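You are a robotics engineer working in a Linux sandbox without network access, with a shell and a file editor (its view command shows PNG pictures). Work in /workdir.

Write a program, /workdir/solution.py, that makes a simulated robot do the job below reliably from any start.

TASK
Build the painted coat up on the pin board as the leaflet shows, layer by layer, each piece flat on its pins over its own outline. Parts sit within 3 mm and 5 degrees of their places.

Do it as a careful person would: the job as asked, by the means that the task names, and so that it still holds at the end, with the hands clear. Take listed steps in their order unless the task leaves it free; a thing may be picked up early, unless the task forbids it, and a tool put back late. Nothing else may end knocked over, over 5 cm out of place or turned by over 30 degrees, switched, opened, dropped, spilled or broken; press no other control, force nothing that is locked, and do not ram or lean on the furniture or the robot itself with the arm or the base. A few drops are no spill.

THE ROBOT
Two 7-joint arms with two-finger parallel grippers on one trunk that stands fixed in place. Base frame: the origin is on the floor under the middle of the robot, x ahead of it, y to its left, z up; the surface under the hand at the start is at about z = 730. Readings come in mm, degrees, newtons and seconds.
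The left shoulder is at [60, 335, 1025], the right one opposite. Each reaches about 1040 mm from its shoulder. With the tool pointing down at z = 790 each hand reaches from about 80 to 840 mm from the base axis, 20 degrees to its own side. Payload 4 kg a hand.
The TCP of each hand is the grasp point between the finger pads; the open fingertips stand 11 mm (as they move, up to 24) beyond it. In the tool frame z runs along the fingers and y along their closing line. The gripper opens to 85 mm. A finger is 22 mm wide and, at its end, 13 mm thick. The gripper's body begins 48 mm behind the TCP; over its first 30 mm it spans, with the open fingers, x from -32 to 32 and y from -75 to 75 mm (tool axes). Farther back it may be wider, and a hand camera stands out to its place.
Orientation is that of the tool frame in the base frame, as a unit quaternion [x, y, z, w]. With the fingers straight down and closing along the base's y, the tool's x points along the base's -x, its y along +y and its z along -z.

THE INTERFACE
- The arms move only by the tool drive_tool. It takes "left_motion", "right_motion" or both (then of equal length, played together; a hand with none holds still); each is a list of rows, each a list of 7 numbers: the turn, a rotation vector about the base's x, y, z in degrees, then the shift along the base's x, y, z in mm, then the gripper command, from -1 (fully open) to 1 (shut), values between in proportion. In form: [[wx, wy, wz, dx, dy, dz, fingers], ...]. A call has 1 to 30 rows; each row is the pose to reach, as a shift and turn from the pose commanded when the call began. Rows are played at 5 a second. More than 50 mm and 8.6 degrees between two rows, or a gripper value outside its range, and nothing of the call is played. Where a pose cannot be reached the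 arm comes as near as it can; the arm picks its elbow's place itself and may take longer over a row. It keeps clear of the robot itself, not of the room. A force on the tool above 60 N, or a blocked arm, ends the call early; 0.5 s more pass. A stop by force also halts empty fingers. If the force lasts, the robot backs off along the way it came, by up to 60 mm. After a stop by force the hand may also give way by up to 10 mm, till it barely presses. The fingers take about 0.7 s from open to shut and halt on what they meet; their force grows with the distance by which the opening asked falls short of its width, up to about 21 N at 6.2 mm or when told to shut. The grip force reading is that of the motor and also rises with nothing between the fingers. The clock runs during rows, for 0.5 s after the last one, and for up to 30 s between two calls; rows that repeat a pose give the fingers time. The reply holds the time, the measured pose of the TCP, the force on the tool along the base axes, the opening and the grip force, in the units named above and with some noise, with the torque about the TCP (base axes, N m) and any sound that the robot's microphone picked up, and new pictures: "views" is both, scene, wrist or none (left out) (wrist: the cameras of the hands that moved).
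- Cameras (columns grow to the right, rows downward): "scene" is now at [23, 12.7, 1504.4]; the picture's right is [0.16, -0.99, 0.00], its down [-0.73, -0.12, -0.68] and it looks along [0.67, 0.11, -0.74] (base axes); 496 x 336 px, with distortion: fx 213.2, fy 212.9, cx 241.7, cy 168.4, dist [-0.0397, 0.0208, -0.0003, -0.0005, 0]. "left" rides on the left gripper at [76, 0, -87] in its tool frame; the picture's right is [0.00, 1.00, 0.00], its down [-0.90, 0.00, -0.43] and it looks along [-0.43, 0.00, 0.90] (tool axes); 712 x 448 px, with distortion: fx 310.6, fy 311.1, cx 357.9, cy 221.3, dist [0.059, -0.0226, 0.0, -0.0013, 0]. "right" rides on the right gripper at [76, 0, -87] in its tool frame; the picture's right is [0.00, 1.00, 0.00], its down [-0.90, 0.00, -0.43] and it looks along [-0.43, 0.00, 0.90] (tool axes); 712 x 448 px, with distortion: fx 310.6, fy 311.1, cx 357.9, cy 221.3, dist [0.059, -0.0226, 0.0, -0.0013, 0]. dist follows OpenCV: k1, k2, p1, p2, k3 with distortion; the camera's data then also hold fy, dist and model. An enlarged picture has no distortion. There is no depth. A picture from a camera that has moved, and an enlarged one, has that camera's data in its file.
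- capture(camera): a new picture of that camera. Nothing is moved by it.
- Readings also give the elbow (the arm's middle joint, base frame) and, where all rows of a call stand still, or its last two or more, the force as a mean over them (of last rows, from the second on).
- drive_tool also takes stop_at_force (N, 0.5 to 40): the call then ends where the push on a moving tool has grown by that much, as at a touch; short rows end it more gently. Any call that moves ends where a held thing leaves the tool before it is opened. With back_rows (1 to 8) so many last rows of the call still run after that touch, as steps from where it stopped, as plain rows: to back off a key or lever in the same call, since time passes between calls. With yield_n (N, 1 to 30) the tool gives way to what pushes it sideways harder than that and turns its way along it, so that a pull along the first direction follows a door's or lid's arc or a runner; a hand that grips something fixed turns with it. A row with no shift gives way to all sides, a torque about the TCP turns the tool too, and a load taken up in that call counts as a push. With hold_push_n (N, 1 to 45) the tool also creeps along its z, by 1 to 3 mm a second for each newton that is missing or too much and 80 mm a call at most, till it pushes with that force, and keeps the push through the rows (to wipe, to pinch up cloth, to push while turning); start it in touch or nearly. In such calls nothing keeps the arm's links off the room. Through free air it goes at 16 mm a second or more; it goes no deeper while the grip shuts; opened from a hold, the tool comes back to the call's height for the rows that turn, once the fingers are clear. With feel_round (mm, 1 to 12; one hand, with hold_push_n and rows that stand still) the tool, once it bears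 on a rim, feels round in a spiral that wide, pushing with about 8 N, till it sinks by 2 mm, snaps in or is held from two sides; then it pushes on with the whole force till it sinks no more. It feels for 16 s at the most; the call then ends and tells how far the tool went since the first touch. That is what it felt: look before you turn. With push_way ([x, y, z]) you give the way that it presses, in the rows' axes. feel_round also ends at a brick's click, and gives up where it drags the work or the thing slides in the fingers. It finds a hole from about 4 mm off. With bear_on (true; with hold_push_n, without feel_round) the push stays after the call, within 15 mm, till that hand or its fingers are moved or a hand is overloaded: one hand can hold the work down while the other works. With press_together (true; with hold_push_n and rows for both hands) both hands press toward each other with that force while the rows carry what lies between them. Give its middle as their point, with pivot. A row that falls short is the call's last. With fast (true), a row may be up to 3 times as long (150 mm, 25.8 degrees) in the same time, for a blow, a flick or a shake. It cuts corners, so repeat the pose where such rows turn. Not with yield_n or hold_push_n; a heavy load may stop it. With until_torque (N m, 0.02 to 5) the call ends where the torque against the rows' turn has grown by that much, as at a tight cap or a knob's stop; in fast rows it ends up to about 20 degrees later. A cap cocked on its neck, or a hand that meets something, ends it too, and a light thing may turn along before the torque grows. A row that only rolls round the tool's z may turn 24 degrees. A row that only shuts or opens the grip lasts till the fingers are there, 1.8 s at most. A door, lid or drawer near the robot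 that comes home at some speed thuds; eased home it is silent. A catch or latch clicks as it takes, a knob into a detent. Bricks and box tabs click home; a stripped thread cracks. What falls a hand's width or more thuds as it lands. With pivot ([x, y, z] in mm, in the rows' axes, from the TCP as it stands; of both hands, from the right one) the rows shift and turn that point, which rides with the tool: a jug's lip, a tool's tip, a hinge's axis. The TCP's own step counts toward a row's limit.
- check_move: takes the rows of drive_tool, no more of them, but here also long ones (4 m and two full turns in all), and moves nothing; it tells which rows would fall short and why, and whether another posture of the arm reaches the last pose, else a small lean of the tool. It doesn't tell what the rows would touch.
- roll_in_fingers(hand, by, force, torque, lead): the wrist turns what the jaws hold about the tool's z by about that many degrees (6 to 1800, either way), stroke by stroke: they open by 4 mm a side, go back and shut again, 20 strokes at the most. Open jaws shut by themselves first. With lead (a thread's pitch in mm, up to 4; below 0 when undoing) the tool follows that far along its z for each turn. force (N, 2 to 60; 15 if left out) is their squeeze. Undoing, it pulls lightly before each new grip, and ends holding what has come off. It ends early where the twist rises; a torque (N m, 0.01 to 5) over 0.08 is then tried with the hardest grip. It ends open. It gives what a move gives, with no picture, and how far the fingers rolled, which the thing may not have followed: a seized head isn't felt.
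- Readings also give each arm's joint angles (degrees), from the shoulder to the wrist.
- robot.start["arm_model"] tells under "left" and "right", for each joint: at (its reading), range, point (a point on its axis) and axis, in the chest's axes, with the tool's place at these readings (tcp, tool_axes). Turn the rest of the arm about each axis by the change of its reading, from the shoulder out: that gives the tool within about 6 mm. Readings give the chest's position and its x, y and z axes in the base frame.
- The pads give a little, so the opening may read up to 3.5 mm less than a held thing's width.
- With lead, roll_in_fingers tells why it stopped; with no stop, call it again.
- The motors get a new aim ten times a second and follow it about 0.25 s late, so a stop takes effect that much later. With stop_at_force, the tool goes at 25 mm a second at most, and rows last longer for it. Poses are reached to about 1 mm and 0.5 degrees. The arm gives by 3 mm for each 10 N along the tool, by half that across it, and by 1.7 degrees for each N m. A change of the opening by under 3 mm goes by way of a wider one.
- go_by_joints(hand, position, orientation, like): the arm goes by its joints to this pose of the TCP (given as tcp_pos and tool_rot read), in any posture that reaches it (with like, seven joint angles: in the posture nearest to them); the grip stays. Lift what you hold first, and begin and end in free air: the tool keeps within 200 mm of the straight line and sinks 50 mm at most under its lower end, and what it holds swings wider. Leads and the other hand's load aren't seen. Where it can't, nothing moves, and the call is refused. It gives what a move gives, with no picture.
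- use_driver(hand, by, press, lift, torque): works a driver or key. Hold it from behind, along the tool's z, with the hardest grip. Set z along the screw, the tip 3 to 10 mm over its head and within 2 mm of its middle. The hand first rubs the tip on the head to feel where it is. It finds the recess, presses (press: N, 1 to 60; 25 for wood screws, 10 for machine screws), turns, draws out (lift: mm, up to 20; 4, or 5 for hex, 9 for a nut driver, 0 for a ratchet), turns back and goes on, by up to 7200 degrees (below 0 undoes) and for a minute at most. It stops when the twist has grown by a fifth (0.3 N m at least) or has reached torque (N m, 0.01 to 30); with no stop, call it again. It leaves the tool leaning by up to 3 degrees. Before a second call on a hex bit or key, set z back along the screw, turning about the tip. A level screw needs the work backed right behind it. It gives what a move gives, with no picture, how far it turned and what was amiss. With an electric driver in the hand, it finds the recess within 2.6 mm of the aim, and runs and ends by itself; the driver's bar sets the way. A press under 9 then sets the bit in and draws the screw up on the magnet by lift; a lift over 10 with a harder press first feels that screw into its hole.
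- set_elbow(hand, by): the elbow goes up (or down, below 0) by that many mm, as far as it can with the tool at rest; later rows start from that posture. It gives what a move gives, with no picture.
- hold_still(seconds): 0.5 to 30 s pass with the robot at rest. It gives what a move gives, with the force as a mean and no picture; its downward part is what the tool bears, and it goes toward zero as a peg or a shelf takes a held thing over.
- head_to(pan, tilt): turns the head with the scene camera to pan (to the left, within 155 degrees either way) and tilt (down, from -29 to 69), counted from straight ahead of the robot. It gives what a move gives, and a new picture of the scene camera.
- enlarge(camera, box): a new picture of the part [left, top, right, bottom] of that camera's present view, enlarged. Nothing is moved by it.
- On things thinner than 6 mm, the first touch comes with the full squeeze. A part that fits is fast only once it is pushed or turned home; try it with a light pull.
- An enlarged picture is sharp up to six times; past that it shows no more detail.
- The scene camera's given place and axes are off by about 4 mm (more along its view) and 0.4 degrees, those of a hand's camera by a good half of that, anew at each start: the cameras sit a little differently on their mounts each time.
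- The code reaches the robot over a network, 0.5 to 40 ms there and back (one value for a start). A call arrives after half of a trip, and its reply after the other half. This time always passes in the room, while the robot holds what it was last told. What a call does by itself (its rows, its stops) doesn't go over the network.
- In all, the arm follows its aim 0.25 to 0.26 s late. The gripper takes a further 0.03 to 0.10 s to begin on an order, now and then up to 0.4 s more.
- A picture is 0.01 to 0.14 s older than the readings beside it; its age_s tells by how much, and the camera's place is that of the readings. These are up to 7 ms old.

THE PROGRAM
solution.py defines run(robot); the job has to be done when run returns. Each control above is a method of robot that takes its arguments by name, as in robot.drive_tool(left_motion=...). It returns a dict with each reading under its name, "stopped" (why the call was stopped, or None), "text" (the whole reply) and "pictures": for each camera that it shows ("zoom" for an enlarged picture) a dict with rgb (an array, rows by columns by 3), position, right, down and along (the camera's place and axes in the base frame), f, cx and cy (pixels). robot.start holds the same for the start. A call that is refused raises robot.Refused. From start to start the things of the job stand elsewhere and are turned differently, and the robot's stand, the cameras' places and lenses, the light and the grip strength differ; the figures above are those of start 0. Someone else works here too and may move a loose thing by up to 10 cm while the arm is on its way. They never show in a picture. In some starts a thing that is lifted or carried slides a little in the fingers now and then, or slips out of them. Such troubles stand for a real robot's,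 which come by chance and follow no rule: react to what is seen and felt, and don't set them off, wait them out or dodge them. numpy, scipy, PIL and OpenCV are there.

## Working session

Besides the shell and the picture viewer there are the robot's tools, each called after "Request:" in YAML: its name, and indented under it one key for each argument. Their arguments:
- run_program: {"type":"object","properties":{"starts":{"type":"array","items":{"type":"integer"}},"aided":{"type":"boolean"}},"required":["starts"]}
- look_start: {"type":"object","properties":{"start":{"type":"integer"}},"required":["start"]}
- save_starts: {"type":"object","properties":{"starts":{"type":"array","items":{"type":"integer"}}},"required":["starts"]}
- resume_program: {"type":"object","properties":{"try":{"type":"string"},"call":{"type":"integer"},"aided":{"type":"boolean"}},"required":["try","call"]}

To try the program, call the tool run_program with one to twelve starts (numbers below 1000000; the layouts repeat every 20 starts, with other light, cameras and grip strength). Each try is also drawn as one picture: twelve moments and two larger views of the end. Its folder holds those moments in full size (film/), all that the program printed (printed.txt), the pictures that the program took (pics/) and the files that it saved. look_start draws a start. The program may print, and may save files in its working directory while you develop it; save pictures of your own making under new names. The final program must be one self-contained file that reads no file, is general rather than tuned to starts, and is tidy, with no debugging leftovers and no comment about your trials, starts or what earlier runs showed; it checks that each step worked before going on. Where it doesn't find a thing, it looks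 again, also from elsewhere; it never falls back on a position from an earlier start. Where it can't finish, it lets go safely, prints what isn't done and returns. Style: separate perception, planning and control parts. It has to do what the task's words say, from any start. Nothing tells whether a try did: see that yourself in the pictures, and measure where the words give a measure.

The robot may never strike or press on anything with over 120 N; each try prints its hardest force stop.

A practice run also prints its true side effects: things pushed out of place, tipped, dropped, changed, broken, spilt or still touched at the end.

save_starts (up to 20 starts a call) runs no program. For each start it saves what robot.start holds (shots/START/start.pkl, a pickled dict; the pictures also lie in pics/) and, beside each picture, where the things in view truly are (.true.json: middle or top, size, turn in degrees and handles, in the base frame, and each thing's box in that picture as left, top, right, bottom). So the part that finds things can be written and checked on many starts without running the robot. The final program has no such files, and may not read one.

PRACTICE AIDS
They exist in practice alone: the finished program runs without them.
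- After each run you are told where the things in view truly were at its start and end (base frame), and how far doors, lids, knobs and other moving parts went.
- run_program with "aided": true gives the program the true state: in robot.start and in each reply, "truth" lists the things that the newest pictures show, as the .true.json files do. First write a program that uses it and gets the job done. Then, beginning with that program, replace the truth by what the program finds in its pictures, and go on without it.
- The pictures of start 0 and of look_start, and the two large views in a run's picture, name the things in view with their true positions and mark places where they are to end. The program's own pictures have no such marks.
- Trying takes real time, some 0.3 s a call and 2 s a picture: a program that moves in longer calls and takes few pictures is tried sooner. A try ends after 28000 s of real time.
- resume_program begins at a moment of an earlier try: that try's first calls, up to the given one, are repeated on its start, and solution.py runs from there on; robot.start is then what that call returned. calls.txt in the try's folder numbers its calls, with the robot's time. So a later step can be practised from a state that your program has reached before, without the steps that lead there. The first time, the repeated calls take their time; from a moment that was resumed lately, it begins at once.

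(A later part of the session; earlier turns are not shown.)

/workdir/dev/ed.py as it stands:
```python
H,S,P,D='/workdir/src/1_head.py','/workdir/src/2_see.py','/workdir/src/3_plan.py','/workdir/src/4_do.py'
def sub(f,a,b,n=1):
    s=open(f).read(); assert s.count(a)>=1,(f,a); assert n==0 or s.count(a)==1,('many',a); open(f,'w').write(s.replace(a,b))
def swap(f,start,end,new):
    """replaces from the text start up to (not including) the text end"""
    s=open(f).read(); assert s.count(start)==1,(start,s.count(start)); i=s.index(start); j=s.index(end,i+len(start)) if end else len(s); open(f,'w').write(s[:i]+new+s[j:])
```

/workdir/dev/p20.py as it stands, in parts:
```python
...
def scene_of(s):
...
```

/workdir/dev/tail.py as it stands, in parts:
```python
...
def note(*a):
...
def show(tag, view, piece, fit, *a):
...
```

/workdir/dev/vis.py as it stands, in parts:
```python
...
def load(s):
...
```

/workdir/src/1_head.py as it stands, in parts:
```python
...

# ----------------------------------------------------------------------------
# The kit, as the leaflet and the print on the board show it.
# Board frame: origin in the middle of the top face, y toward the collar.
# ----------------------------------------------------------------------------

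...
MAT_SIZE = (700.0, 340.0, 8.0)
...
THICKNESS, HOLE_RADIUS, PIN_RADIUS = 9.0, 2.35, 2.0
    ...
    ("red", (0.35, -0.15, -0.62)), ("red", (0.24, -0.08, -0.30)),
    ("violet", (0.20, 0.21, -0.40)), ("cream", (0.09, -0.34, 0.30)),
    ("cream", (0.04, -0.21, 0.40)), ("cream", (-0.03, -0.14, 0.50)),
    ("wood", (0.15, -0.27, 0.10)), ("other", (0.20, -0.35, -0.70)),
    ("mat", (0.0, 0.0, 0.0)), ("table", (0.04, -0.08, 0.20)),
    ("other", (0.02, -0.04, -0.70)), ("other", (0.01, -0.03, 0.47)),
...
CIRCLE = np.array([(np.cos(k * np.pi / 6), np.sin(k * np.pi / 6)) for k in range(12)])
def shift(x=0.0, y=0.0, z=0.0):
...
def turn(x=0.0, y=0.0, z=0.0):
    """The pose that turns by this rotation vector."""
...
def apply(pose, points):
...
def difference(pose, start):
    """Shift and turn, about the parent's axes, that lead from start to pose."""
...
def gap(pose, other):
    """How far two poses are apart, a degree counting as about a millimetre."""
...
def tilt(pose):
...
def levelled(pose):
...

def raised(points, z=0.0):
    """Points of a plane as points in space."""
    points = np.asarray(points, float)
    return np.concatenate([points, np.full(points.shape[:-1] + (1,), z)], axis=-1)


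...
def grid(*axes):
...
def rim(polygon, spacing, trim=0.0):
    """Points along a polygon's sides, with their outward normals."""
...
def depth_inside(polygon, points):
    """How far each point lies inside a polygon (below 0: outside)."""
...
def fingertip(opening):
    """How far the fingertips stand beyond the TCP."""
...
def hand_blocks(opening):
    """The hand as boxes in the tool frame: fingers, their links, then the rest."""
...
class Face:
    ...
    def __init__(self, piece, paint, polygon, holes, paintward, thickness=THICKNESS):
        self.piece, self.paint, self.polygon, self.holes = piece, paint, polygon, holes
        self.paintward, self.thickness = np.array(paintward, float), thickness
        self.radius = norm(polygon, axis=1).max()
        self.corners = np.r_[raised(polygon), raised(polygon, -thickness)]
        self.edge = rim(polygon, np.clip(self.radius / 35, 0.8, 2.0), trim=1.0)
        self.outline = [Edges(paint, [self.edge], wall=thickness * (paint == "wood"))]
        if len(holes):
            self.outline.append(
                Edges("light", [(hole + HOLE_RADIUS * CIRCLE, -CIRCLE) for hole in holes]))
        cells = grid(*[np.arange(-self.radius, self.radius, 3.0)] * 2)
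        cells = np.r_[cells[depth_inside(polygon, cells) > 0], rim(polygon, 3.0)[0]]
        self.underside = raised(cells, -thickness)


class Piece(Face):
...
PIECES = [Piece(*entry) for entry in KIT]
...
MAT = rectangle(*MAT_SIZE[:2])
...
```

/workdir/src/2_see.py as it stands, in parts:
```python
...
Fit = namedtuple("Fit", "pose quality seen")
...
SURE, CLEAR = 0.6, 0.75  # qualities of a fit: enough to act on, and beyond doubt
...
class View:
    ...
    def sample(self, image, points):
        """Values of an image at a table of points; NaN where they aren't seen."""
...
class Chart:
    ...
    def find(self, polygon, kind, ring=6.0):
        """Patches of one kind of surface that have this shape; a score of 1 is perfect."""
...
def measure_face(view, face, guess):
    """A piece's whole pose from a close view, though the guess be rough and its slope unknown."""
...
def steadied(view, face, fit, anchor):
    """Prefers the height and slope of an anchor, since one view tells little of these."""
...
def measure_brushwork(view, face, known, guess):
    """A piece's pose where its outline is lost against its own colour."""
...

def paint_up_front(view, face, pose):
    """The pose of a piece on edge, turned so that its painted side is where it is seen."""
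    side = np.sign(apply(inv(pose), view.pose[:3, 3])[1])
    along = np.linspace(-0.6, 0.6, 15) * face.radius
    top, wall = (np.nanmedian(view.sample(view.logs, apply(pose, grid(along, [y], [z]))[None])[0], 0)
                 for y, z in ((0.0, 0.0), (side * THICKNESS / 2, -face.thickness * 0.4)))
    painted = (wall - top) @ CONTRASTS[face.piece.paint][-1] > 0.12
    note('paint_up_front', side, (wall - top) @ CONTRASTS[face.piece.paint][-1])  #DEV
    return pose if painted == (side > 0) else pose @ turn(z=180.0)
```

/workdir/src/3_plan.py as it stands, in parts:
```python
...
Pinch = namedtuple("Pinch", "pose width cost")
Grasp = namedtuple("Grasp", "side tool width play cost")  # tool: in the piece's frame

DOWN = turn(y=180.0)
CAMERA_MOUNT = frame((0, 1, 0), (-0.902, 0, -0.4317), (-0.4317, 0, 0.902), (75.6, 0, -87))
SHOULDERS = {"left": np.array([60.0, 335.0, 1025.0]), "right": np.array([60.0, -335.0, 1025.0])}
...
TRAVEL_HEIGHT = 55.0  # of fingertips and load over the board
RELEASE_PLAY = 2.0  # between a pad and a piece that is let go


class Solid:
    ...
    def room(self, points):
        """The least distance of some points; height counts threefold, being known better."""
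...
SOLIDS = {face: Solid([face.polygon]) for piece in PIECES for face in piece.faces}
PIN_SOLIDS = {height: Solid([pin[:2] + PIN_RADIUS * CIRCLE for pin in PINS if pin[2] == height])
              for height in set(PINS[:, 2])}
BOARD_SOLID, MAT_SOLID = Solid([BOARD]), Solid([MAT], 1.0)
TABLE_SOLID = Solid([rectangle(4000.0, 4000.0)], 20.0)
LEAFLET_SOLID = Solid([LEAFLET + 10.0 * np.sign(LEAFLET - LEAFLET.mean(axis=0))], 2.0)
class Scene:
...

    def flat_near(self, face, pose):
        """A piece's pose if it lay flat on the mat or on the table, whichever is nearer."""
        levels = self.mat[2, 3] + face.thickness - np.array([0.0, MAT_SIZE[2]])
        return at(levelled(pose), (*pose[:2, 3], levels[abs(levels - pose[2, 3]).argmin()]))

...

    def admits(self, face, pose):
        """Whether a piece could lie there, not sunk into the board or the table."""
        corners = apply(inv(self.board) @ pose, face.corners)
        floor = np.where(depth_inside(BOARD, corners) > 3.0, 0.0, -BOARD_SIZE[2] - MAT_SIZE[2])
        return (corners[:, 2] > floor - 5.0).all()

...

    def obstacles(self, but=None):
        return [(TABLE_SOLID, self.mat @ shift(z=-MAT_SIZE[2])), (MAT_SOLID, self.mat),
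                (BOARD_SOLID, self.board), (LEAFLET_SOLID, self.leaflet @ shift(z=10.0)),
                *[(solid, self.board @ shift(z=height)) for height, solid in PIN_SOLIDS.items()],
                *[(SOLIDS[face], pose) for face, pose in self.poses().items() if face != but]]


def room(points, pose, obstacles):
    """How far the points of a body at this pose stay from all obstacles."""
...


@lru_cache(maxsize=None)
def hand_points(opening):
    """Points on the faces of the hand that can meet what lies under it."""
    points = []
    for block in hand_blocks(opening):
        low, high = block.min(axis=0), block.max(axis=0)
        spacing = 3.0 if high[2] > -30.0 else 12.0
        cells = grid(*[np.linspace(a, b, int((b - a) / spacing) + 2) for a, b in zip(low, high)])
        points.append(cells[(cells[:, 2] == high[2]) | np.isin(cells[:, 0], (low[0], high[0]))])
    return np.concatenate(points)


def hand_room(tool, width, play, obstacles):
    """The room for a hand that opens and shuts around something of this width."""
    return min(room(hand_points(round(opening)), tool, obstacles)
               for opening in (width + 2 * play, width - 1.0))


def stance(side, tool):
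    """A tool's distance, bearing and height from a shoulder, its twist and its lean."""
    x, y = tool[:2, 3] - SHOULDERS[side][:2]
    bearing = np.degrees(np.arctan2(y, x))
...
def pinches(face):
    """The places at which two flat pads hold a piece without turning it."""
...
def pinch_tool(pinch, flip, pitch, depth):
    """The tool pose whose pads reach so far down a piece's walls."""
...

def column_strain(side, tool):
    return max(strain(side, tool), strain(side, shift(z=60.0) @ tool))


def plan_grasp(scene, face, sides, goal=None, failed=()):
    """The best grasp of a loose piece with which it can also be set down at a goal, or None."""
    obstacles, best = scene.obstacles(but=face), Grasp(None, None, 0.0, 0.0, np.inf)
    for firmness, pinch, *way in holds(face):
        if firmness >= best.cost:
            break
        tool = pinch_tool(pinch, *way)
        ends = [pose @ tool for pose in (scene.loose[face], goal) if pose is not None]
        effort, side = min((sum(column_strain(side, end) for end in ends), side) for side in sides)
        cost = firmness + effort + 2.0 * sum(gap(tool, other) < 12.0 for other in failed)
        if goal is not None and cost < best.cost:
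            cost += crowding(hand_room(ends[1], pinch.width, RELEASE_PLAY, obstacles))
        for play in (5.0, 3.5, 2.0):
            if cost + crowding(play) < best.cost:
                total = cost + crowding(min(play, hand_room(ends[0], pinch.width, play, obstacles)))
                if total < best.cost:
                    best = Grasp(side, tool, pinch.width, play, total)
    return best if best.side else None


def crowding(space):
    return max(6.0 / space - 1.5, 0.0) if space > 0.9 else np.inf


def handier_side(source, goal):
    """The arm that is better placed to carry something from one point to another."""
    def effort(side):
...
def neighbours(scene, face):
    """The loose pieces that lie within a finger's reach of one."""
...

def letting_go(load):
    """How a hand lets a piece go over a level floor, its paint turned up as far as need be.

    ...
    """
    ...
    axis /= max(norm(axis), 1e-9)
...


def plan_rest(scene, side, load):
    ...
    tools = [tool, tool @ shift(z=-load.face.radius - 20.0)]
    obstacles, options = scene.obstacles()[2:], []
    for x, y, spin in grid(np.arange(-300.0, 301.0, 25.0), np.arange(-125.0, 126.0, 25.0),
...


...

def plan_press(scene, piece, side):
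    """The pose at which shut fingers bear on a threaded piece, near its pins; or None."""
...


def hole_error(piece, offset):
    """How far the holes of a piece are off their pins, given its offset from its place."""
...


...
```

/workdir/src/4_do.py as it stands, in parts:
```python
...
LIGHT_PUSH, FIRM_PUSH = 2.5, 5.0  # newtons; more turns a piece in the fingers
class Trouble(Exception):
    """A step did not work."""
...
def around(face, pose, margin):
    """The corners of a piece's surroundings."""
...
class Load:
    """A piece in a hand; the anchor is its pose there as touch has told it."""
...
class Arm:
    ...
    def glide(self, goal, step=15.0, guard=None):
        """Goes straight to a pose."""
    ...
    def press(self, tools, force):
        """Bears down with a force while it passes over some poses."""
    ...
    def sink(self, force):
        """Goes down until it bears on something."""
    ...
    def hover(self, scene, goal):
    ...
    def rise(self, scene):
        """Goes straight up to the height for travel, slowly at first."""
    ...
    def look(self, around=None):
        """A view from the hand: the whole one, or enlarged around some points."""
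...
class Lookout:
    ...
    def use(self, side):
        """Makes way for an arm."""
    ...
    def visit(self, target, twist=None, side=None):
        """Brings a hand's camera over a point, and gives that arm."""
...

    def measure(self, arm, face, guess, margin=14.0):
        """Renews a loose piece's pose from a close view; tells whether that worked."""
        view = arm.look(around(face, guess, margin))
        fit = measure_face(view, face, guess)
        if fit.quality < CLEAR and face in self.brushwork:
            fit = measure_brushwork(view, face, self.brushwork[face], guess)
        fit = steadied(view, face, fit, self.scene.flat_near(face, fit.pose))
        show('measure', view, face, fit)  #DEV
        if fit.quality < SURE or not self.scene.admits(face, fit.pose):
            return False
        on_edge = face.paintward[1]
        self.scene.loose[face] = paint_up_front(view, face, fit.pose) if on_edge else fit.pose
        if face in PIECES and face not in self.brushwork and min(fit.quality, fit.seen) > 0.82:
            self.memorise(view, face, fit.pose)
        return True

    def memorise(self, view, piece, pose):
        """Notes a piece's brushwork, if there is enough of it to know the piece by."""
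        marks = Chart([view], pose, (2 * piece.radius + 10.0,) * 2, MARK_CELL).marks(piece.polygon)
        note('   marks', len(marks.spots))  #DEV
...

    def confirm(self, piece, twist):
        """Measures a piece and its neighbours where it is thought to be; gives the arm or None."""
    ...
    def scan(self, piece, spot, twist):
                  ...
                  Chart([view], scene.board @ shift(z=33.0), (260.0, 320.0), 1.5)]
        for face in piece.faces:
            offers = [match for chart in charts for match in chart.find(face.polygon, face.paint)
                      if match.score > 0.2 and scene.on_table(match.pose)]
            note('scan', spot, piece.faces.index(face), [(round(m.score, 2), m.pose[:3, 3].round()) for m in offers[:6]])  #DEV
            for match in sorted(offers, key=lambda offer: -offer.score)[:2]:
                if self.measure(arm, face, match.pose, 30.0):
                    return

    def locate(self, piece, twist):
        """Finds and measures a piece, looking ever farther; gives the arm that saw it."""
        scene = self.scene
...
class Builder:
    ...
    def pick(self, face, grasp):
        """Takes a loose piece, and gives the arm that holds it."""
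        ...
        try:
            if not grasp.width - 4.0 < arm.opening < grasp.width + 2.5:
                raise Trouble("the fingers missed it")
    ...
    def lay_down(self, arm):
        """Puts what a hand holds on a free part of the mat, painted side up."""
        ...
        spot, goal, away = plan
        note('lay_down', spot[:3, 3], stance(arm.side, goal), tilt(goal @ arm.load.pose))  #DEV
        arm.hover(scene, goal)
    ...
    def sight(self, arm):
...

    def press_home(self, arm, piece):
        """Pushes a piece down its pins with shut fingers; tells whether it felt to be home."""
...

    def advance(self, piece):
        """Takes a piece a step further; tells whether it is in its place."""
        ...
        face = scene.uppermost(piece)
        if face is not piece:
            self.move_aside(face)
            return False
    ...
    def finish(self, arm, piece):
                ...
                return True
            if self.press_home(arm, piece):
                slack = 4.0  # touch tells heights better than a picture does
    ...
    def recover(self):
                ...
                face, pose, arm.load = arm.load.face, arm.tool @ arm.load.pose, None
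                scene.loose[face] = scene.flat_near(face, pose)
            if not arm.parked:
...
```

```bash
cd /workdir/dev; cat > e22.py <<'E'
from ed import *
sub(H,'''("cream", (0.09, -0.34, 0.30))''','''("cream", (0.09, -0.29, 0.25))''')
sub(H,'''    ("wood", (0.15, -0.27, 0.10)), ("other", (0.20, -0.35, -0.70)),
''','''    ("wood", (0.16, -0.31, 0.20)), ("wood", (0.18, -0.34, -0.10)), ("other", (0.20, -0.35, -0.70)),
''')
sub(H,'''

# ----------------------------------------------------------------------------
# Geometry''','''
# Weights on log R, G, B that tell bare wood from cream paint, and what they give for each.
HUE, WOOD_HUE, CREAM_HUE = (1.0, -1.43, 0.43), 0.03, -0.025


# ----------------------------------------------------------------------------
# Geometry''')
sub(H,'''        self.underside = raised(cells, -thickness)
''','''        self.underside = raised(cells, -thickness)
        self.on_edge = bool(self.paintward[1])
''')
swap(S,"def paint_up_front(",None,'''def hue(view, points):
    return np.nanmedian(view.sample(view.logs, points[None])[0] @ HUE)


def is_genuine(view, face, fit):
    """Whether a fit can be believed; pale paint and bare wood are easily mistaken."""
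    if fit.quality < (SURE if face is face.piece or face.on_edge else CLEAR):
        return False
    if face.paint not in ("cream", "wood"):
        return True
    spots = face.underside[depth_inside(face.polygon, face.underside) > 1.0, :2]
    bare = hue(view, apply(fit.pose, raised(spots))) > (WOOD_HUE + CREAM_HUE) / 2
    note('      hue', hue(view, apply(fit.pose, raised(spots))))  #DEV
    return bare == (face.paint == "wood") and (face is face.piece or fit.seen > 0.8)


def paintedness(view, face, pose, side):
    """How unlike bare wood one side of a piece on edge looks."""
    wall = grid(np.linspace(-0.7, 0.7, 21) * face.radius, [side * THICKNESS / 2],
                np.linspace(-0.7, -0.35, 5) * face.thickness)
    return abs(hue(view, apply(pose, wall)) - WOOD_HUE)
''')

# ---- planning
sub(P,'''Grasp = namedtuple("Grasp", "side tool width play cost")  # tool: in the piece's frame
''','''Grasp = namedtuple("Grasp", "side tool width play cost")  # tool: in the piece's frame
Release = namedtuple("Release", "cost tool ground")
Push = namedtuple("Push", "side tools")
''')
swap(P,"    def flat_near(","    def admits(",'''    def supports(self):
        return [(TABLE_SOLID, self.mat @ shift(z=-MAT_SIZE[2])), (MAT_SOLID, self.mat),
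                (BOARD_SOLID, self.board), *[(SOLIDS[one], self.place(one)) for one in self.built]]

    def resting(self, face, pose, sight):
        """A piece's pose if it lay level on the first thing along a line of sight through it."""
        for solid, place in sorted(self.supports(), key=lambda support: -support[1][2, 3]):
            way = (place[2, 3] + face.thickness - pose[2, 3]) / sight[2]
            level = shift(*way * np.asarray(sight)) @ levelled(pose)
            if solid.room(apply(inv(place) @ level, [(0.0, 0.0, -face.thickness - 1.0)])) == 0:
                break
        return level

    def on_table(self, pose):
        """Whether a place is on or near the mat, and so not on the floor seen past the table."""
        return (abs((inv(self.mat) @ pose)[:2, 3]) < MAT[2] + (100.0, 22.0)).all()

''')
swap(P,"    def obstacles(self","def room(points",'''    def obstacles(self, but=None):
        return [*self.supports(), (LEAFLET_SOLID, self.leaflet @ shift(z=10.0)),
                *[(solid, self.board @ shift(z=height)) for height, solid in PIN_SOLIDS.items()],
                *[(SOLIDS[face], pose) for face, pose in self.loose.items() if face != but]]


''')
swap(P,"@lru_cache(maxsize=None)\ndef holds(","def column_strain",'''@lru_cache(maxsize=None)
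def holds(face):
    """All ways to hold a piece, the firmest first; one that must be turned is held aslant."""
    pitches = (0.0, 12.0, 25.0) if face is face.piece else (25.0, 35.0, 45.0, 52.0)
    return sorted(
        ((pinch.cost + spare - 2.0 + abs(pitch) / 8 * (face is face.piece),
          pinch, flip, pitch, face.thickness - spare)
         for pinch in pinches(face) if abs(pinch.pose[:3, 1] @ face.paintward) < 0.3
         for flip, pitch, spare in grid((0.0, 180.0), np.union1d(pitches, np.negative(pitches)),
                                        (2.0, 3.5, 5.0))),
        key=lambda way: way[0])


def is_open(pinch, poses, obstacles):
    """Whether the places of the fingers at a pinch are free, for a piece in these poses."""
    across = np.outer((1, -1), pinch.width / 2 + np.array([3.0, 9.0, 15.0])).ravel()
    spots = apply(pinch.pose, grid([0.0], across, [-1.0]))
    return all(room(spots, pose, obstacles) > 0.0 for pose in poses)


''')
swap(P,"def plan_grasp(","def crowding",'''def plan_grasp(scene, face, sides, goal=None, failed=()):
    """The best grasp of a loose piece, to set it down at a goal or else anywhere; or None."""
    obstacles, best = scene.obstacles(but=face), Grasp(None, None, 0.0, 0.0, np.inf)
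    poses = [pose for pose in (scene.loose[face], goal) if pose is not None]
    blocked = {id(pinch) for pinch in pinches(face) if not is_open(pinch, poses, obstacles)}
    for firmness, pinch, *way in holds(face):
        if firmness >= best.cost:
            break
        if id(pinch) in blocked:
            continue
        tool = pinch_tool(pinch, *way)
        ends = [pose @ tool for pose in poses]
        effort, side = min((sum(column_strain(side, end) for end in ends), side) for side in sides)
        cost = firmness + effort + 2.0 * sum(gap(tool, other) < 12.0 for other in failed)
        if cost < best.cost:
            cost += (letting_go(face, pinch.width, inv(tool)).cost if goal is None
                     else crowding(hand_room(ends[1], pinch.width, RELEASE_PLAY, obstacles)))
        for play in (5.0, 3.5, 2.0):
            if cost + crowding(play) < best.cost:
                total = cost + crowding(min(play, hand_room(ends[0], pinch.width, play, obstacles)))
                if total < best.cost:
                    best = Grasp(side, tool, pinch.width, play, total)
    return best if best.side else None


''')
swap(P,"def letting_go(","    obstacles, options = scene.obstacles()[2:], []",'''def letting_go(face, width, pose):
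    """The gentlest way to let a held piece go over a level floor so that its paint comes up.

    It is let go flat, or aslant so that it falls flat; failing that it is stood on edge.
    Gives the tool's pose over the floor's origin and the ground that the piece needs.
    """
    paint = (DOWN @ pose)[:3, :3] @ face.paintward
    axis = np.cross(paint, (0.0, 0.0, 1.0))
    slope = np.degrees(np.arctan2(norm(axis), paint[2]))
    axis /= max(norm(axis), 1e-9)
    hand, best = np.concatenate(hand_blocks(width)), Release(np.inf, None, None)
    for slant in SLANTS[SLANTS <= slope]:
        lean = slope - slant
        tool = turn(*lean * axis) @ DOWN
        corners = apply(tool @ pose, face.corners)
        foot = corners[corners[:, 2].argmin()]
        floor = min(foot[2], apply(tool, hand)[:, 2].min() - 1.0 - lean / 30)
        falls = slant == 0 or (corners.mean(axis=0) - foot) @ (axis[1], -axis[0], 0.0) > 2.0
        cost = (foot[2] - floor) / 3 + lean / 30 + slant / 45 + 4.0 * (not falls)
        if cost < best.cost and lean < 85.0 and (falls or slant == 90):
            fallen = foot + apply(turn(*slant * axis), corners - foot)
            origin = np.r_[fallen.mean(axis=0)[:2], floor]
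            best = Release(cost, shift(*-origin) @ tool, np.r_[corners, fallen] - origin)
    return best


def plan_rest(scene, side, load):
    """A free spot of the mat for a held piece, and the tool's poses at and after letting go."""
    _, tool, ground = letting_go(load.face, load.width, load.pose)
    ground = raised(rim(cv2.convexHull(np.float32(ground[:, :2]))[:, 0], 5.0)[0])
    tools = [tool, tool @ shift(z=-load.face.radius - 20.0)]
''')
sub(P,"RELEASE_PLAY = 2.0  # between a pad and a piece that is let go\n","RELEASE_PLAY = 2.0  # between a pad and a piece that is let go\nSLANTS = np.array([0, 15, 30, 40, 50, 60, 70, 75, 80, 90])  # at which a piece may be let go\n")
swap(P,"def plan_press(","def hole_error",'''def plan_push(scene, face, poses, middle):
    """How shut fingers can bear on a piece, near a point of it, in all these poses; or None."""
    obstacles, spots = scene.obstacles(but=face), face.underside[:, :2]
    for spot in spots[np.argsort(norm(spots - middle, axis=1))][:400:2]:
        for spin in (0.0, 90.0, 180.0, 270.0):
            tool = shift(*spot, fingertip(0.0)) @ turn(z=spin) @ DOWN
            tools = [levelled(pose) @ tool for pose in poses]
            effort, side = min((column_strain(side, tools[0]), side) for side in SHOULDERS)
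            if effort < 2.0 and all(room(hand_points(0), each, obstacles) > 2.0 for each in tools):
                return Push(side, tools)
    return None


def plan_drag(scene, face):
    """How to slide a hemmed-in piece to where it has more room; or None."""
    pose, obstacles = scene.loose[face], scene.obstacles(but=face)
    points, normals = rim(face.polygon, 3.0, trim=1.5)
    walls, feet = raised(points - 2.0 * normals, -1.0), raised(4.0 * CIRCLE, -face.thickness - 2.0)
    before, options = room(walls, pose, obstacles), []
    for angle in np.arange(0.0, 360.0, 15.0):
        step, path = turn(z=angle)[:3, 0] * 3.0, [pose]
        while len(path) < 25:
            path = [*path, shift(*step) @ path[-1]]
            space = room(walls, path[-1], obstacles)
            if space < min(0.6 * before, 1.2) or not scene.on_table(path[-1]):
                break
            if space > before + 5.0:
                falls = any(room(foot[None], path[-1], obstacles) > 0.0 for foot in feet[::3])
                options.append((len(path) / 4 - min(space, 22.0) + 12.0 * falls, path))
    paths = [path for _, path in sorted(options, key=lambda option: option[0])[:20:4]]
    return next(filter(None, (plan_push(scene, face, path, (0.0, 0.0)) for path in paths)), None)


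''')

# ---- control
swap(D,"    def measure(self, arm, face, guess","    def memorise(",'''    def measure(self, arm, face, guess, margin=14.0):
        """Renews a loose piece's pose from a close view; tells whether that worked."""
        view = arm.look(around(face, guess, margin))
        fit = measure_face(view, face, guess)
        if fit.quality < CLEAR and face in self.brushwork:
            fit = measure_brushwork(view, face, self.brushwork[face], guess)
        level = self.scene.resting(face, fit.pose, fit.pose[:3, 3] - view.pose[:3, 3])
        if not face.on_edge:
            fit = steadied(view, face, fit, level)
        pose = facing_like(level, guess) if face.on_edge else fit.pose
        show('measure', view, face, fit, pose[:3, 3])  #DEV
        if not (is_genuine(view, face, fit) and self.scene.admits(face, pose)):
            return False
        self.scene.loose[face] = pose
        if face in PIECES and face not in self.brushwork and min(fit.quality, fit.seen) > 0.82:
            self.memorise(view, face, pose)
        return True

''')
sub(D,'''    def confirm(self''','''    def find_paint(self, face, side):
        """Looks at both sides of a piece on edge, and turns its pose to suit its paint."""
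        pose, scores = self.scene.loose[face], []
        for way in (1.0, -1.0):
            twist = stance(side, pose @ turn(z=-90.0 * way) @ DOWN)[3]
            arm = self.visit(apply(pose, (0.0, 50.0 * way, 0.0)), twist, side)
            view = arm.look(around(face, pose, 10.0))
            scores.append(paintedness(view, face, pose, way))
            show('side', view, face, Fit(pose, 1, 1), way, scores)  #DEV
        if scores[1] > scores[0]:
            self.scene.loose[face] = pose @ turn(z=180.0)

    def confirm(self''')
sub(H,'''def raised(points''','''def facing_like(pose, other):
    """A pose, or the same turned half round if that is nearer to another."""
    return pose if pose[:3, 0] @ other[:3, 0] > 0 else pose @ turn(z=180.0)


def raised(points''')
swap(D,"        for face in piece.faces:\n            offers","    def locate(",'''        for face in piece.faces:
            offers = [match for chart in charts for match in chart.find(face.polygon, face.paint)
                      if match.score > 0.2 and scene.on_table(
                          scene.resting(face, match.pose, match.pose[:3, 3] - view.pose[:3, 3]))]
            note('scan', spot, piece.faces.index(face), [(round(m.score, 2), m.pose[:3, 3].round()) for m in offers[:6]])  #DEV
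            for match in sorted(offers, key=lambda offer: -offer.score)[:3]:
                if self.measure(arm, face, match.pose, 30.0):
                    return

''')
swap(D,"    def press_home(","    def advance(",'''    def press_home(self, piece):
        """Pushes a piece down its pins with shut fingers; tells whether it felt to be home."""
        scene = self.scene
        poses = [scene.loose[piece] @ shift(z=1.0), scene.place(piece) @ shift(z=1.0)]
        push = plan_push(scene, piece, poses, piece.holes.mean(axis=0))
        if push is None:
            raise Trouble("there is no room to press it down")
        arm = self.bear_on(push)
        height = arm.tool[2, 3] - push.tools[-1][2, 3]
        note('   pressed', height + 1)  #DEV
        arm.rise(scene)
        return height < 0.5

    def drag(self, face, push):
        """Slides a piece along under shut fingers."""
        note('drag', push.side, difference(push.tools[-1], push.tools[0]))  #DEV
        arm = self.bear_on(push)
        arm.press(push.tools[1:], FIRM_PUSH)
        self.scene.loose[face] = push.tools[-1] @ inv(push.tools[0]) @ self.scene.loose[face]
        arm.rise(self.scene)

    def bear_on(self, push):
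        arm = self.lookout.use(push.side)
        arm.asked = 0.0
        arm.hover(self.scene, push.tools[0])
        arm.glide(shift(z=5.0) @ push.tools[0], 4.0, guard=4.0)
        arm.sink(FIRM_PUSH)
        return arm

    def move_aside(self, face):
        """Brings a piece, or else one that is in its way, to where it is easier to take."""
        for other in [face, *neighbours(self.scene, face)]:
            if grasp := plan_grasp(self.scene, other, SHOULDERS, None, self.tried[other]):
                return self.lay_down(self.pick(other, grasp))
            if push := plan_drag(self.scene, other):
                return self.drag(other, push)
        raise Trouble("there is no room to take it")

''')
sub(D,"self.press_home(arm, piece)","self.press_home(piece)")
sub(D,'''        if face is not piece:
            self.move_aside(face)''','''        if face.on_edge:
            self.lookout.find_paint(face, arm.side)
        if face is not piece:
            self.move_aside(face)''')
sub(D,"scene.loose[face] = scene.flat_near(face, pose)","scene.loose[face] = scene.resting(face, pose, (0.0, 0.0, -1.0))")
sub(D,"if not grasp.width - 4.0 < arm.opening < grasp.width + 2.5:","if not arm.holds() or arm.opening > grasp.width + 2.5:")
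sub(D,"stance(arm.side, goal), tilt(goal @ arm.load.pose))","stance(arm.side, goal), 'slant', np.degrees(np.arccos(np.clip(((goal @ arm.load.pose)[:3, :3] @ arm.load.face.paintward)[2], -1, 1))), 'drop', apply(goal @ arm.load.pose, arm.load.face.corners)[:, 2].min() - spot[2, 3])")
E
python e22.py; cat > t25.py <<'E'
from p20 import *
sc=scene_of(3)
for p in PIECES:
    for f in p.faces[1:]:
        sc.loose={f:shift(480,-250,738+f.thickness)@turn(z=30)}; t=time.time()
        g=plan_grasp(sc,f,SHOULDERS)
        if not g: print(p.name,'none'); continue
        r=letting_go(f,g.width,inv(g.tool)); P=r.tool@inv(g.tool)
        L=Load(f,g.width,inv(g.tool)); sc.loose={}; t1=time.time(); pl=plan_rest(sc,g.side,L)
        print('%-21s'%p.name,p.faces.index(f),'w %.1f cost %.1f pitch %.0f lean %.0f slant %.0f drop %.1f'%(g.width,g.cost,tilt(g.tool@DOWN),tilt(r.tool@DOWN),np.degrees(np.arccos(np.clip((P[:3,:3]@f.paintward)[2],-1,1))),apply(P,f.corners)[:,2].min()),pl is not None,round(t1-t,1),round(time.time()-t1,1))
E
python t25.py
```

```text
left sleeve           1 w 39.1 cost 3.5 pitch 52 lean 48 slant 80 drop 0.0 True 1.9 2.9
right sleeve          1 w 36.4 cost 3.7 pitch 52 lean 48 slant 80 drop 0.0 True 2.7 3.1
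underlayer            1 w 44.4 cost 4.5 pitch 52 lean 48 slant 80 drop 0.0 True 0.9 1.7
bodice                1 w 50.0 cost 5.9 pitch 52 lean 48 slant 80 drop -0.0 True 1.0 3.3
collar                1 w 28.2 cost 6.3 pitch 45 lean 45 slant 90 drop 1.5 True 1.2 3.0
collar                2 w 28.2 cost 3.1 pitch 52 lean 8 slant 30 drop -0.0 True 0.5 4.5
chestnut skirt panel  1 w 37.4 cost 4.0 pitch 52 lean 48 slant 80 drop 0.0 True 2.9 2.2
brown skirt panel     1 w 33.7 cost 4.2 pitch 52 lean 48 slant 80 drop 0.0 True 2.3 2.8
belt                  1 w 13.8 cost 4.8 pitch 45 lean 65 slant 70 drop 0.0 True 2.2 3.3
belt                  2 w 46.8 cost 3.2 pitch 52 lean 8 slant 30 drop 0.3 True 0.4 4.3
belt ties             1 w 25.7 cost 3.5 pitch 52 lean 48 slant 80 drop 0.0 True 3.1 3.5
belt ties none
```

```bash
cd /workdir && ls && wc -l src/*.py && cat dev/mk.sh && cat src/1_head.py
```

```text
bak
dev
pics
runs
shots
solution.py
src
start0
  329 src/1_head.py
  403 src/2_see.py
  445 src/3_plan.py
  709 src/4_do.py
 1886 total
#!/bin/bash
cd /workdir
if [ "$1" = final ]; then cat src/[0-9]_*.py | grep -v '#DEV$' > solution.py; else cat src/[0-9]_*.py dev/tail.py | sed "s/@DROP@/${1:-0}/" > solution.py; fi
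python -c "import ast;ast.parse(open('solution.py').read())" && wc -l solution.py
"""Builds the painted coat on the pin board, layer by layer.

Sections: the kit, geometry, perception, planning, control. Lengths are in mm
and angles in degrees; a pose is a 4 x 4 matrix.
"""
from collections import defaultdict, namedtuple
from functools import cached_property, lru_cache, partial
from itertools import cycle

import cv2
import numpy as np
from numpy.linalg import inv, norm
from scipy.linalg import block_diag
from scipy.spatial.transform import Rotation

# ----------------------------------------------------------------------------
# The kit, as the leaflet and the print on the board show it.
# Board frame: origin in the middle of the top face, y toward the collar.
# ----------------------------------------------------------------------------

TABLE_HEIGHT = 730.0
MAT_SIZE = (700.0, 340.0, 8.0)
BOARD_SIZE = (155.8, 209.9, 12.0)
BOARD_MIDDLE = (0.25, 0.1)
BOARD_HEIGHT = TABLE_HEIGHT + MAT_SIZE[2] + BOARD_SIZE[2]
LEAFLET_SIZE, LEAFLET_LEAN = (420.0, 297.0), 27.0
THICKNESS, HOLE_RADIUS, PIN_RADIUS = 9.0, 2.35, 2.0

# x, y and height of each pin.
PINS = np.array([
    (1.29, 90.82, 29), (14.21, 90.83, 29), (-53.28, 57.07, 11), (47.96, 55.91, 11),
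    (-53.33, -19.41, 11), (54.71, -16.09, 11), (-13.93, 45.81, 29), (17.01, 44.14, 29),
    (-13.95, 25.0, 38), (13.64, 24.99, 38), (-18.46, 8.69, 38), (-5.5, 8.67, 38),
    (-26.27, -80.24, 29), (19.81, -75.73, 29)])

# Name, layer, paint, pins and outline of each piece, in the order of building.
KIT = [
    ("left sleeve", 1, "green", (2, 4), [
        (-31.87, 88.64), (-44.30, 85.23), (-56.70, 75.11), (-64.05, 60.46), (-63.49, 38.05),
        (-58.01, 19.96), (-66.35, -1.37), (-66.96, -28.37), (-54.57, -41.93), (-37.77, -45.34),
        (-21.79, -40.82), (-23.79, 20.85), (-19.39, 43.79), (-18.32, 84.09)]),
    ("right sleeve", 1, "green", (3, 5), [
        (34.50, 84.09), (20.84, 80.66), (23.33, 37.54), (20.76, -38.54), (36.59, -41.99),
        (53.55, -40.84), (67.08, -27.35), (66.62, 2.70), (57.06, 28.89), (59.24, 43.52),
        (54.84, 64.80), (45.76, 78.43)]),
    ("underlayer", 2, "green", (0, 1, 6, 7, 8, 9, 10, 11, 12, 13), [
        (-4.79, 97.67), (-6.33, 88.77), (-25.60, 87.44), (-25.88, 71.46), (-20.94, 43.73),
        (-23.28, 22.10), (-29.30, -12.74), (-34.67, -88.24), (-33.44, -90.13), (29.98, -90.23),
        (31.30, -88.11), (26.64, -13.25), (20.89, 20.11), (22.72, 43.99), (27.20, 65.62),
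        (28.37, 82.91), (20.65, 86.38), (19.95, 97.59)]),
    ("bodice", 3, "red", (6, 7), [
        (-16.14, 63.12), (-27.60, 57.97), (-47.11, 36.82), (-32.44, 18.23), (-24.40, 33.41),
        (23.30, 33.43), (24.94, 36.49), (32.90, 21.12), (44.69, 31.18), (33.47, 51.24),
        (24.39, 60.36), (15.69, 57.67), (6.42, 50.26), (-6.09, 61.51)]),
    ("collar", 3, "violet", (0, 1), [
        (-6.02, 98.64), (-6.09, 84.10), (7.48, 76.17), (22.14, 85.21), (21.01, 98.65)]),
    ("chestnut skirt panel", 3, "red", (8, 10, 11, 12), [
        (-22.51, 31.39), (-23.64, 20.14), (-29.94, 8.42), (-37.21, -12.01), (-42.48, -33.67),
        (-45.69, -63.85), (-48.29, -98.29), (-16.10, -97.69), (-11.92, -72.00), (-3.61, -28.65),
        (0.30, 5.62), (-0.32, 31.33)]),
    ("brown skirt panel", 3, "red", (9, 13), [
        (1.49, 31.22), (3.55, -23.01), (6.54, -97.04), (40.87, -98.09), (38.16, -58.60),
        (31.84, -7.23), (26.36, 8.11), (21.13, 19.18), (21.56, 31.24)]),
    ("belt", 4, "cream", (8, 9), [
        (-23.54, 31.76), (-23.51, 18.20), (0.00, 17.66), (23.21, 18.21), (22.64, 32.35),
        (-0.93, 30.68)]),
    ("belt ties", 4, "cream", (10, 11), [
        (-24.04, 15.56), (-26.18, -68.47), (-17.67, -65.57), (-14.99, 1.86), (-7.93, 1.85),
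        (-7.55, -47.68), (0.46, -43.69), (0.69, 15.45)]),
]

# Colours as (log R/G, log B/G, log G), counted from the colour of the mat.
COLOURS = [
    ("green", (-0.08, -0.40, -0.20)), ("green", (-0.12, -0.21, -0.20)),
    ("green", (-0.09, -0.10, -0.10)), ("red", (0.53, -0.25, -0.50)),
    ("red", (0.35, -0.15, -0.62)), ("red", (0.24, -0.08, -0.30)),
    ("violet", (0.20, 0.21, -0.40)), ("cream", (0.09, -0.29, 0.25)),
    ("cream", (0.04, -0.21, 0.40)), ("cream", (-0.03, -0.14, 0.50)),
    ("wood", (0.16, -0.31, 0.20)), ("wood", (0.18, -0.34, -0.10)), ("other", (0.20, -0.35, -0.70)),
    ("mat", (0.0, 0.0, 0.0)), ("table", (0.04, -0.08, 0.20)),
    ("other", (0.02, -0.04, -0.70)), ("other", (0.01, -0.03, 0.47)),
]

# Weights on log R, G, B that are higher on a surface than on what lies around it.
CONTRASTS = {
    "green": [(-2.0, 3.0, -1.0)], "red": [(2.0, -3.0, 1.0)], "violet": [(0.5, -2.5, 2.0)],
    "cream": [(-0.7, 2.1, -0.7), (-3.0, 5.0, -2.0)], "wood": [(1.0, 1.5, -2.0)],
    "white": [(0.0, 0.0, 1.0)], "mat": [(-3.0, 0.0, 3.0)], "light": [(0.15, 0.15, 0.15)],
}

# Weights on log R, G, B that tell bare wood from cream paint, and what they give for each.
HUE, WOOD_HUE, CREAM_HUE = (1.0, -1.43, 0.43), 0.03, -0.025


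# ----------------------------------------------------------------------------
# Geometry
# ----------------------------------------------------------------------------

CIRCLE = np.array([(np.cos(k * np.pi / 6), np.sin(k * np.pi / 6)) for k in range(12)])


def shift(x=0.0, y=0.0, z=0.0):
    pose = np.eye(4)
    pose[:3, 3] = x, y, z
    return pose


def turn(x=0.0, y=0.0, z=0.0):
    """The pose that turns by this rotation vector."""
    pose = np.eye(4)
    pose[:3, :3] = cv2.Rodrigues(np.radians([x, y, z]))[0]
    return pose


def frame(x_axis, y_axis, z_axis, origin):
    pose = shift(*origin)
    pose[:3, :3] = Rotation.from_matrix(np.array([x_axis, y_axis, z_axis]).T).as_matrix()
    return pose


def at(pose, origin):
    """The same orientation at another place."""
    return shift(*(np.asarray(origin) - pose[:3, 3])) @ pose


def apply(pose, points):
    return np.asarray(points) @ pose[:3, :3].T + pose[:3, 3]


def rotation_vector(pose):
    return Rotation.from_matrix(pose[:3, :3]).as_rotvec(degrees=True)


def difference(pose, start):
    """Shift and turn, about the parent's axes, that lead from start to pose."""
    return np.r_[pose[:3, 3] - start[:3, 3], rotation_vector(pose @ inv(start))]


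def nudged(pose, step):
    return at(turn(*step[3:]) @ pose, pose[:3, 3] + step[:3])


def gap(pose, other):
    """How far two poses are apart, a degree counting as about a millimetre."""
    step = difference(pose, other)
    return norm(step[:3]) + 50.0 * np.radians(norm(step[3:]))


def wrap(angle):
    return (angle + 180.0) % 360.0 - 180.0


def heading(pose):
    return np.degrees(np.arctan2(pose[1, 0] - pose[0, 1], pose[0, 0] + pose[1, 1]))


def tilt(pose):
    return np.degrees(np.arccos(np.clip(pose[2, 2], -1.0, 1.0)))


def levelled(pose):
    return at(turn(z=heading(pose)), pose[:3, 3])


def facing_like(pose, other):
    """A pose, or the same turned half round if that is nearer to another."""
    return pose if pose[:3, 0] @ other[:3, 0] > 0 else pose @ turn(z=180.0)


def raised(points, z=0.0):
    """Points of a plane as points in space."""
    points = np.asarray(points, float)
    return np.concatenate([points, np.full(points.shape[:-1] + (1,), z)], axis=-1)


def rectangle(width, height):
    return np.array([(-1, -1), (1, -1), (1, 1), (-1, 1)]) * [width / 2, height / 2]


def grid(*axes):
    return np.stack(np.meshgrid(*axes, indexing="ij"), axis=-1).reshape(-1, len(axes))


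def sides(polygon):
    """Start, direction, outward normal and length of each side."""
    for start, end in zip(polygon, np.roll(polygon, -1, axis=0)):
        length = norm(end - start)
        along = (end - start) / length
        yield start, along, np.array([along[1], -along[0]]), length


def rim(polygon, spacing, trim=0.0):
    """Points along a polygon's sides, with their outward normals."""
    points, normals = [], []
    for start, along, normal, length in sides(polygon):
        if length > 2.5 * trim:
            steps = np.linspace(trim, length - trim, max(2, int(length / spacing) + 1))
            points.append(start + steps[:, None] * along)
            normals.append(np.tile(normal, (len(steps), 1)))
    return np.concatenate(points), np.concatenate(normals)


def depth_inside(polygon, points):
    """How far each point lies inside a polygon (below 0: outside)."""
    contour = np.asarray(polygon, np.float32)
    return np.array([cv2.pointPolygonTest(contour, (float(p[0]), float(p[1])), True)
                     for p in points])


def fill(image, polygon, value):
    cv2.fillPoly(image, [np.round(np.clip(polygon, -1e4, 1e4) * 16).astype(np.int32)],
                 value, shift=4)


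def box(xs, ys, zs):
    return grid(*[np.array(ends, float) for ends in (xs, ys, zs)])


def fingertip(opening):
    """How far the fingertips stand beyond the TCP."""
    return np.sqrt(57.15 ** 2 - (opening / 2 - 5.5) ** 2) - 32.9


def hand_blocks(opening):
    """The hand as boxes in the tool frame: fingers, their links, then the rest."""
    tip, half = fingertip(opening), opening / 2
    paired = [((-11, 11), (half, half + 13.5), (tip - 37, tip)),
              ((-15, 15), (half, half + 32), (tip - 56, tip - 37)),
              ((-20, 20), (half, 75), (-85, -33))]
    blocks = [box(xs, side * np.array(ys), zs) for xs, ys, zs in paired for side in (1, -1)]
    return blocks + [box((-20, 20), (-half - 1, half + 1), (-80, -46)),
                     box((-62, 100), (-25, 25), (-125, -78)),
                     box((-50, 50), (-50, 50), (-300, -85))]


class Edges:
    """Edge points of a flat face; the contrast falls along their normals.

    An outline is a list of such edges. Where a wall under the face looks like
    the face, its foot is the edge on the side toward the camera.
    """

    def __init__(self, contrast, rims, wall=0.0):
        self.contrast, self.wall = contrast, wall
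        self.points = raised(np.concatenate([points for points, _ in rims]))
        self.normals = raised(np.concatenate([normals for _, normals in rims]))


class Face:
    """A side of a piece that can lie uppermost; its frame lies in the middle of it.

    paintward is the way in which the piece's painted side looks.
    """

    def __init__(self, piece, paint, polygon, holes, paintward, thickness=THICKNESS):
        self.piece, self.paint, self.polygon, self.holes = piece, paint, polygon, holes
        self.paintward, self.thickness = np.array(paintward, float), thickness
        self.radius = norm(polygon, axis=1).max()
        self.corners = np.r_[raised(polygon), raised(polygon, -thickness)]
        self.edge = rim(polygon, np.clip(self.radius / 35, 0.8, 2.0), trim=1.0)
        self.outline = [Edges(paint, [self.edge], wall=thickness * (paint == "wood"))]
        if len(holes):
            self.outline.append(
                Edges("light", [(hole + HOLE_RADIUS * CIRCLE, -CIRCLE) for hole in holes]))
        cells = grid(*[np.arange(-self.radius, self.radius, 3.0)] * 2)
        cells = np.r_[cells[depth_inside(polygon, cells) > 0], rim(polygon, 3.0)[0]]
        self.underside = raised(cells, -thickness)
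        self.on_edge = bool(self.paintward[1])


class Piece(Face):
    """A piece of the coat, as its painted face. A narrow one can also stand on edge."""

    def __init__(self, name, layer, paint, pins, outline):
        moments = cv2.moments(np.array(outline, np.float32))
        middle = np.array([moments["m10"], moments["m01"]]) / moments["m00"]
        polygon, holes = np.array(outline) - middle, PINS[list(pins), :2] - middle
        super().__init__(self, paint, polygon, holes, (0, 0, 1))
        self.name, self.place = name, shift(*middle, layer * THICKNESS)
        self.entries = PINS[list(pins), 2] - (layer - 1) * THICKNESS  # pin tips over its place
        self.faces = [self, Face(self, "wood", polygon[::-1] * (-1, 1), holes * (-1, 1), (0, 0, -1))]
        width, length = np.sort(np.ptp(polygon, axis=0))
        if width < 30.0:
            self.faces.append(Face(self, "wood", rectangle(length, THICKNESS), (), (0, 1, 0), width))


def distance(face, pose, other):
    """How far a piece's corners are apart in two poses."""
    return norm(apply(pose, face.corners) - apply(other, face.corners), axis=1).max()


PIECES = [Piece(*entry) for entry in KIT]
BOARD = rectangle(*BOARD_SIZE[:2]) + BOARD_MIDDLE
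MAT = rectangle(*MAT_SIZE[:2])
LEAFLET = rectangle(*LEAFLET_SIZE) + (0.0, LEAFLET_SIZE[1] / 2)
PRINTS = [piece.polygon + piece.place[:2, 3] for piece in PIECES]


def board_outline():
    """The edges of the board's white: its rim and the rim of the printed coat."""
    rims = [rim(BOARD, 3.0, trim=3.0)]
    for polygon in PRINTS:
        points, normals = rim(polygon, 2.0, trim=1.0)
        bare = np.max([depth_inside(p, points + 2 * normals) for p in PRINTS], axis=0) < -1.5
        rims.append((points[bare], -normals[bare]))
    return [Edges("white", rims)]


def seated_outline(piece):
    """The edges of a piece in its place that don't border on its own colour."""
    points, normals = piece.edge
    beyond = points + 2.5 * normals + piece.place[:2, 3]
    plain = np.ones(len(points), bool)
    for other, polygon in zip(PIECES[:PIECES.index(piece)], PRINTS):
        if other.paint == piece.paint:
            plain &= depth_inside(polygon, beyond) < -1.0
    return [Edges(piece.paint, [(points[plain], normals[plain])])]


def is_covered(piece):
    """Whether a piece of a higher layer lies over this one in the finished coat."""
    points = apply(piece.place, piece.underside)
    return any(other.place[2, 3] > piece.place[2, 3] and depth_inside(polygon, points).max() > 0
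               for other, polygon in zip(PIECES, PRINTS))


BOARD_OUTLINE = board_outline()
MAT_OUTLINE = [Edges("mat", [rim(MAT, 6.0, trim=6.0)], wall=MAT_SIZE[2])]
```

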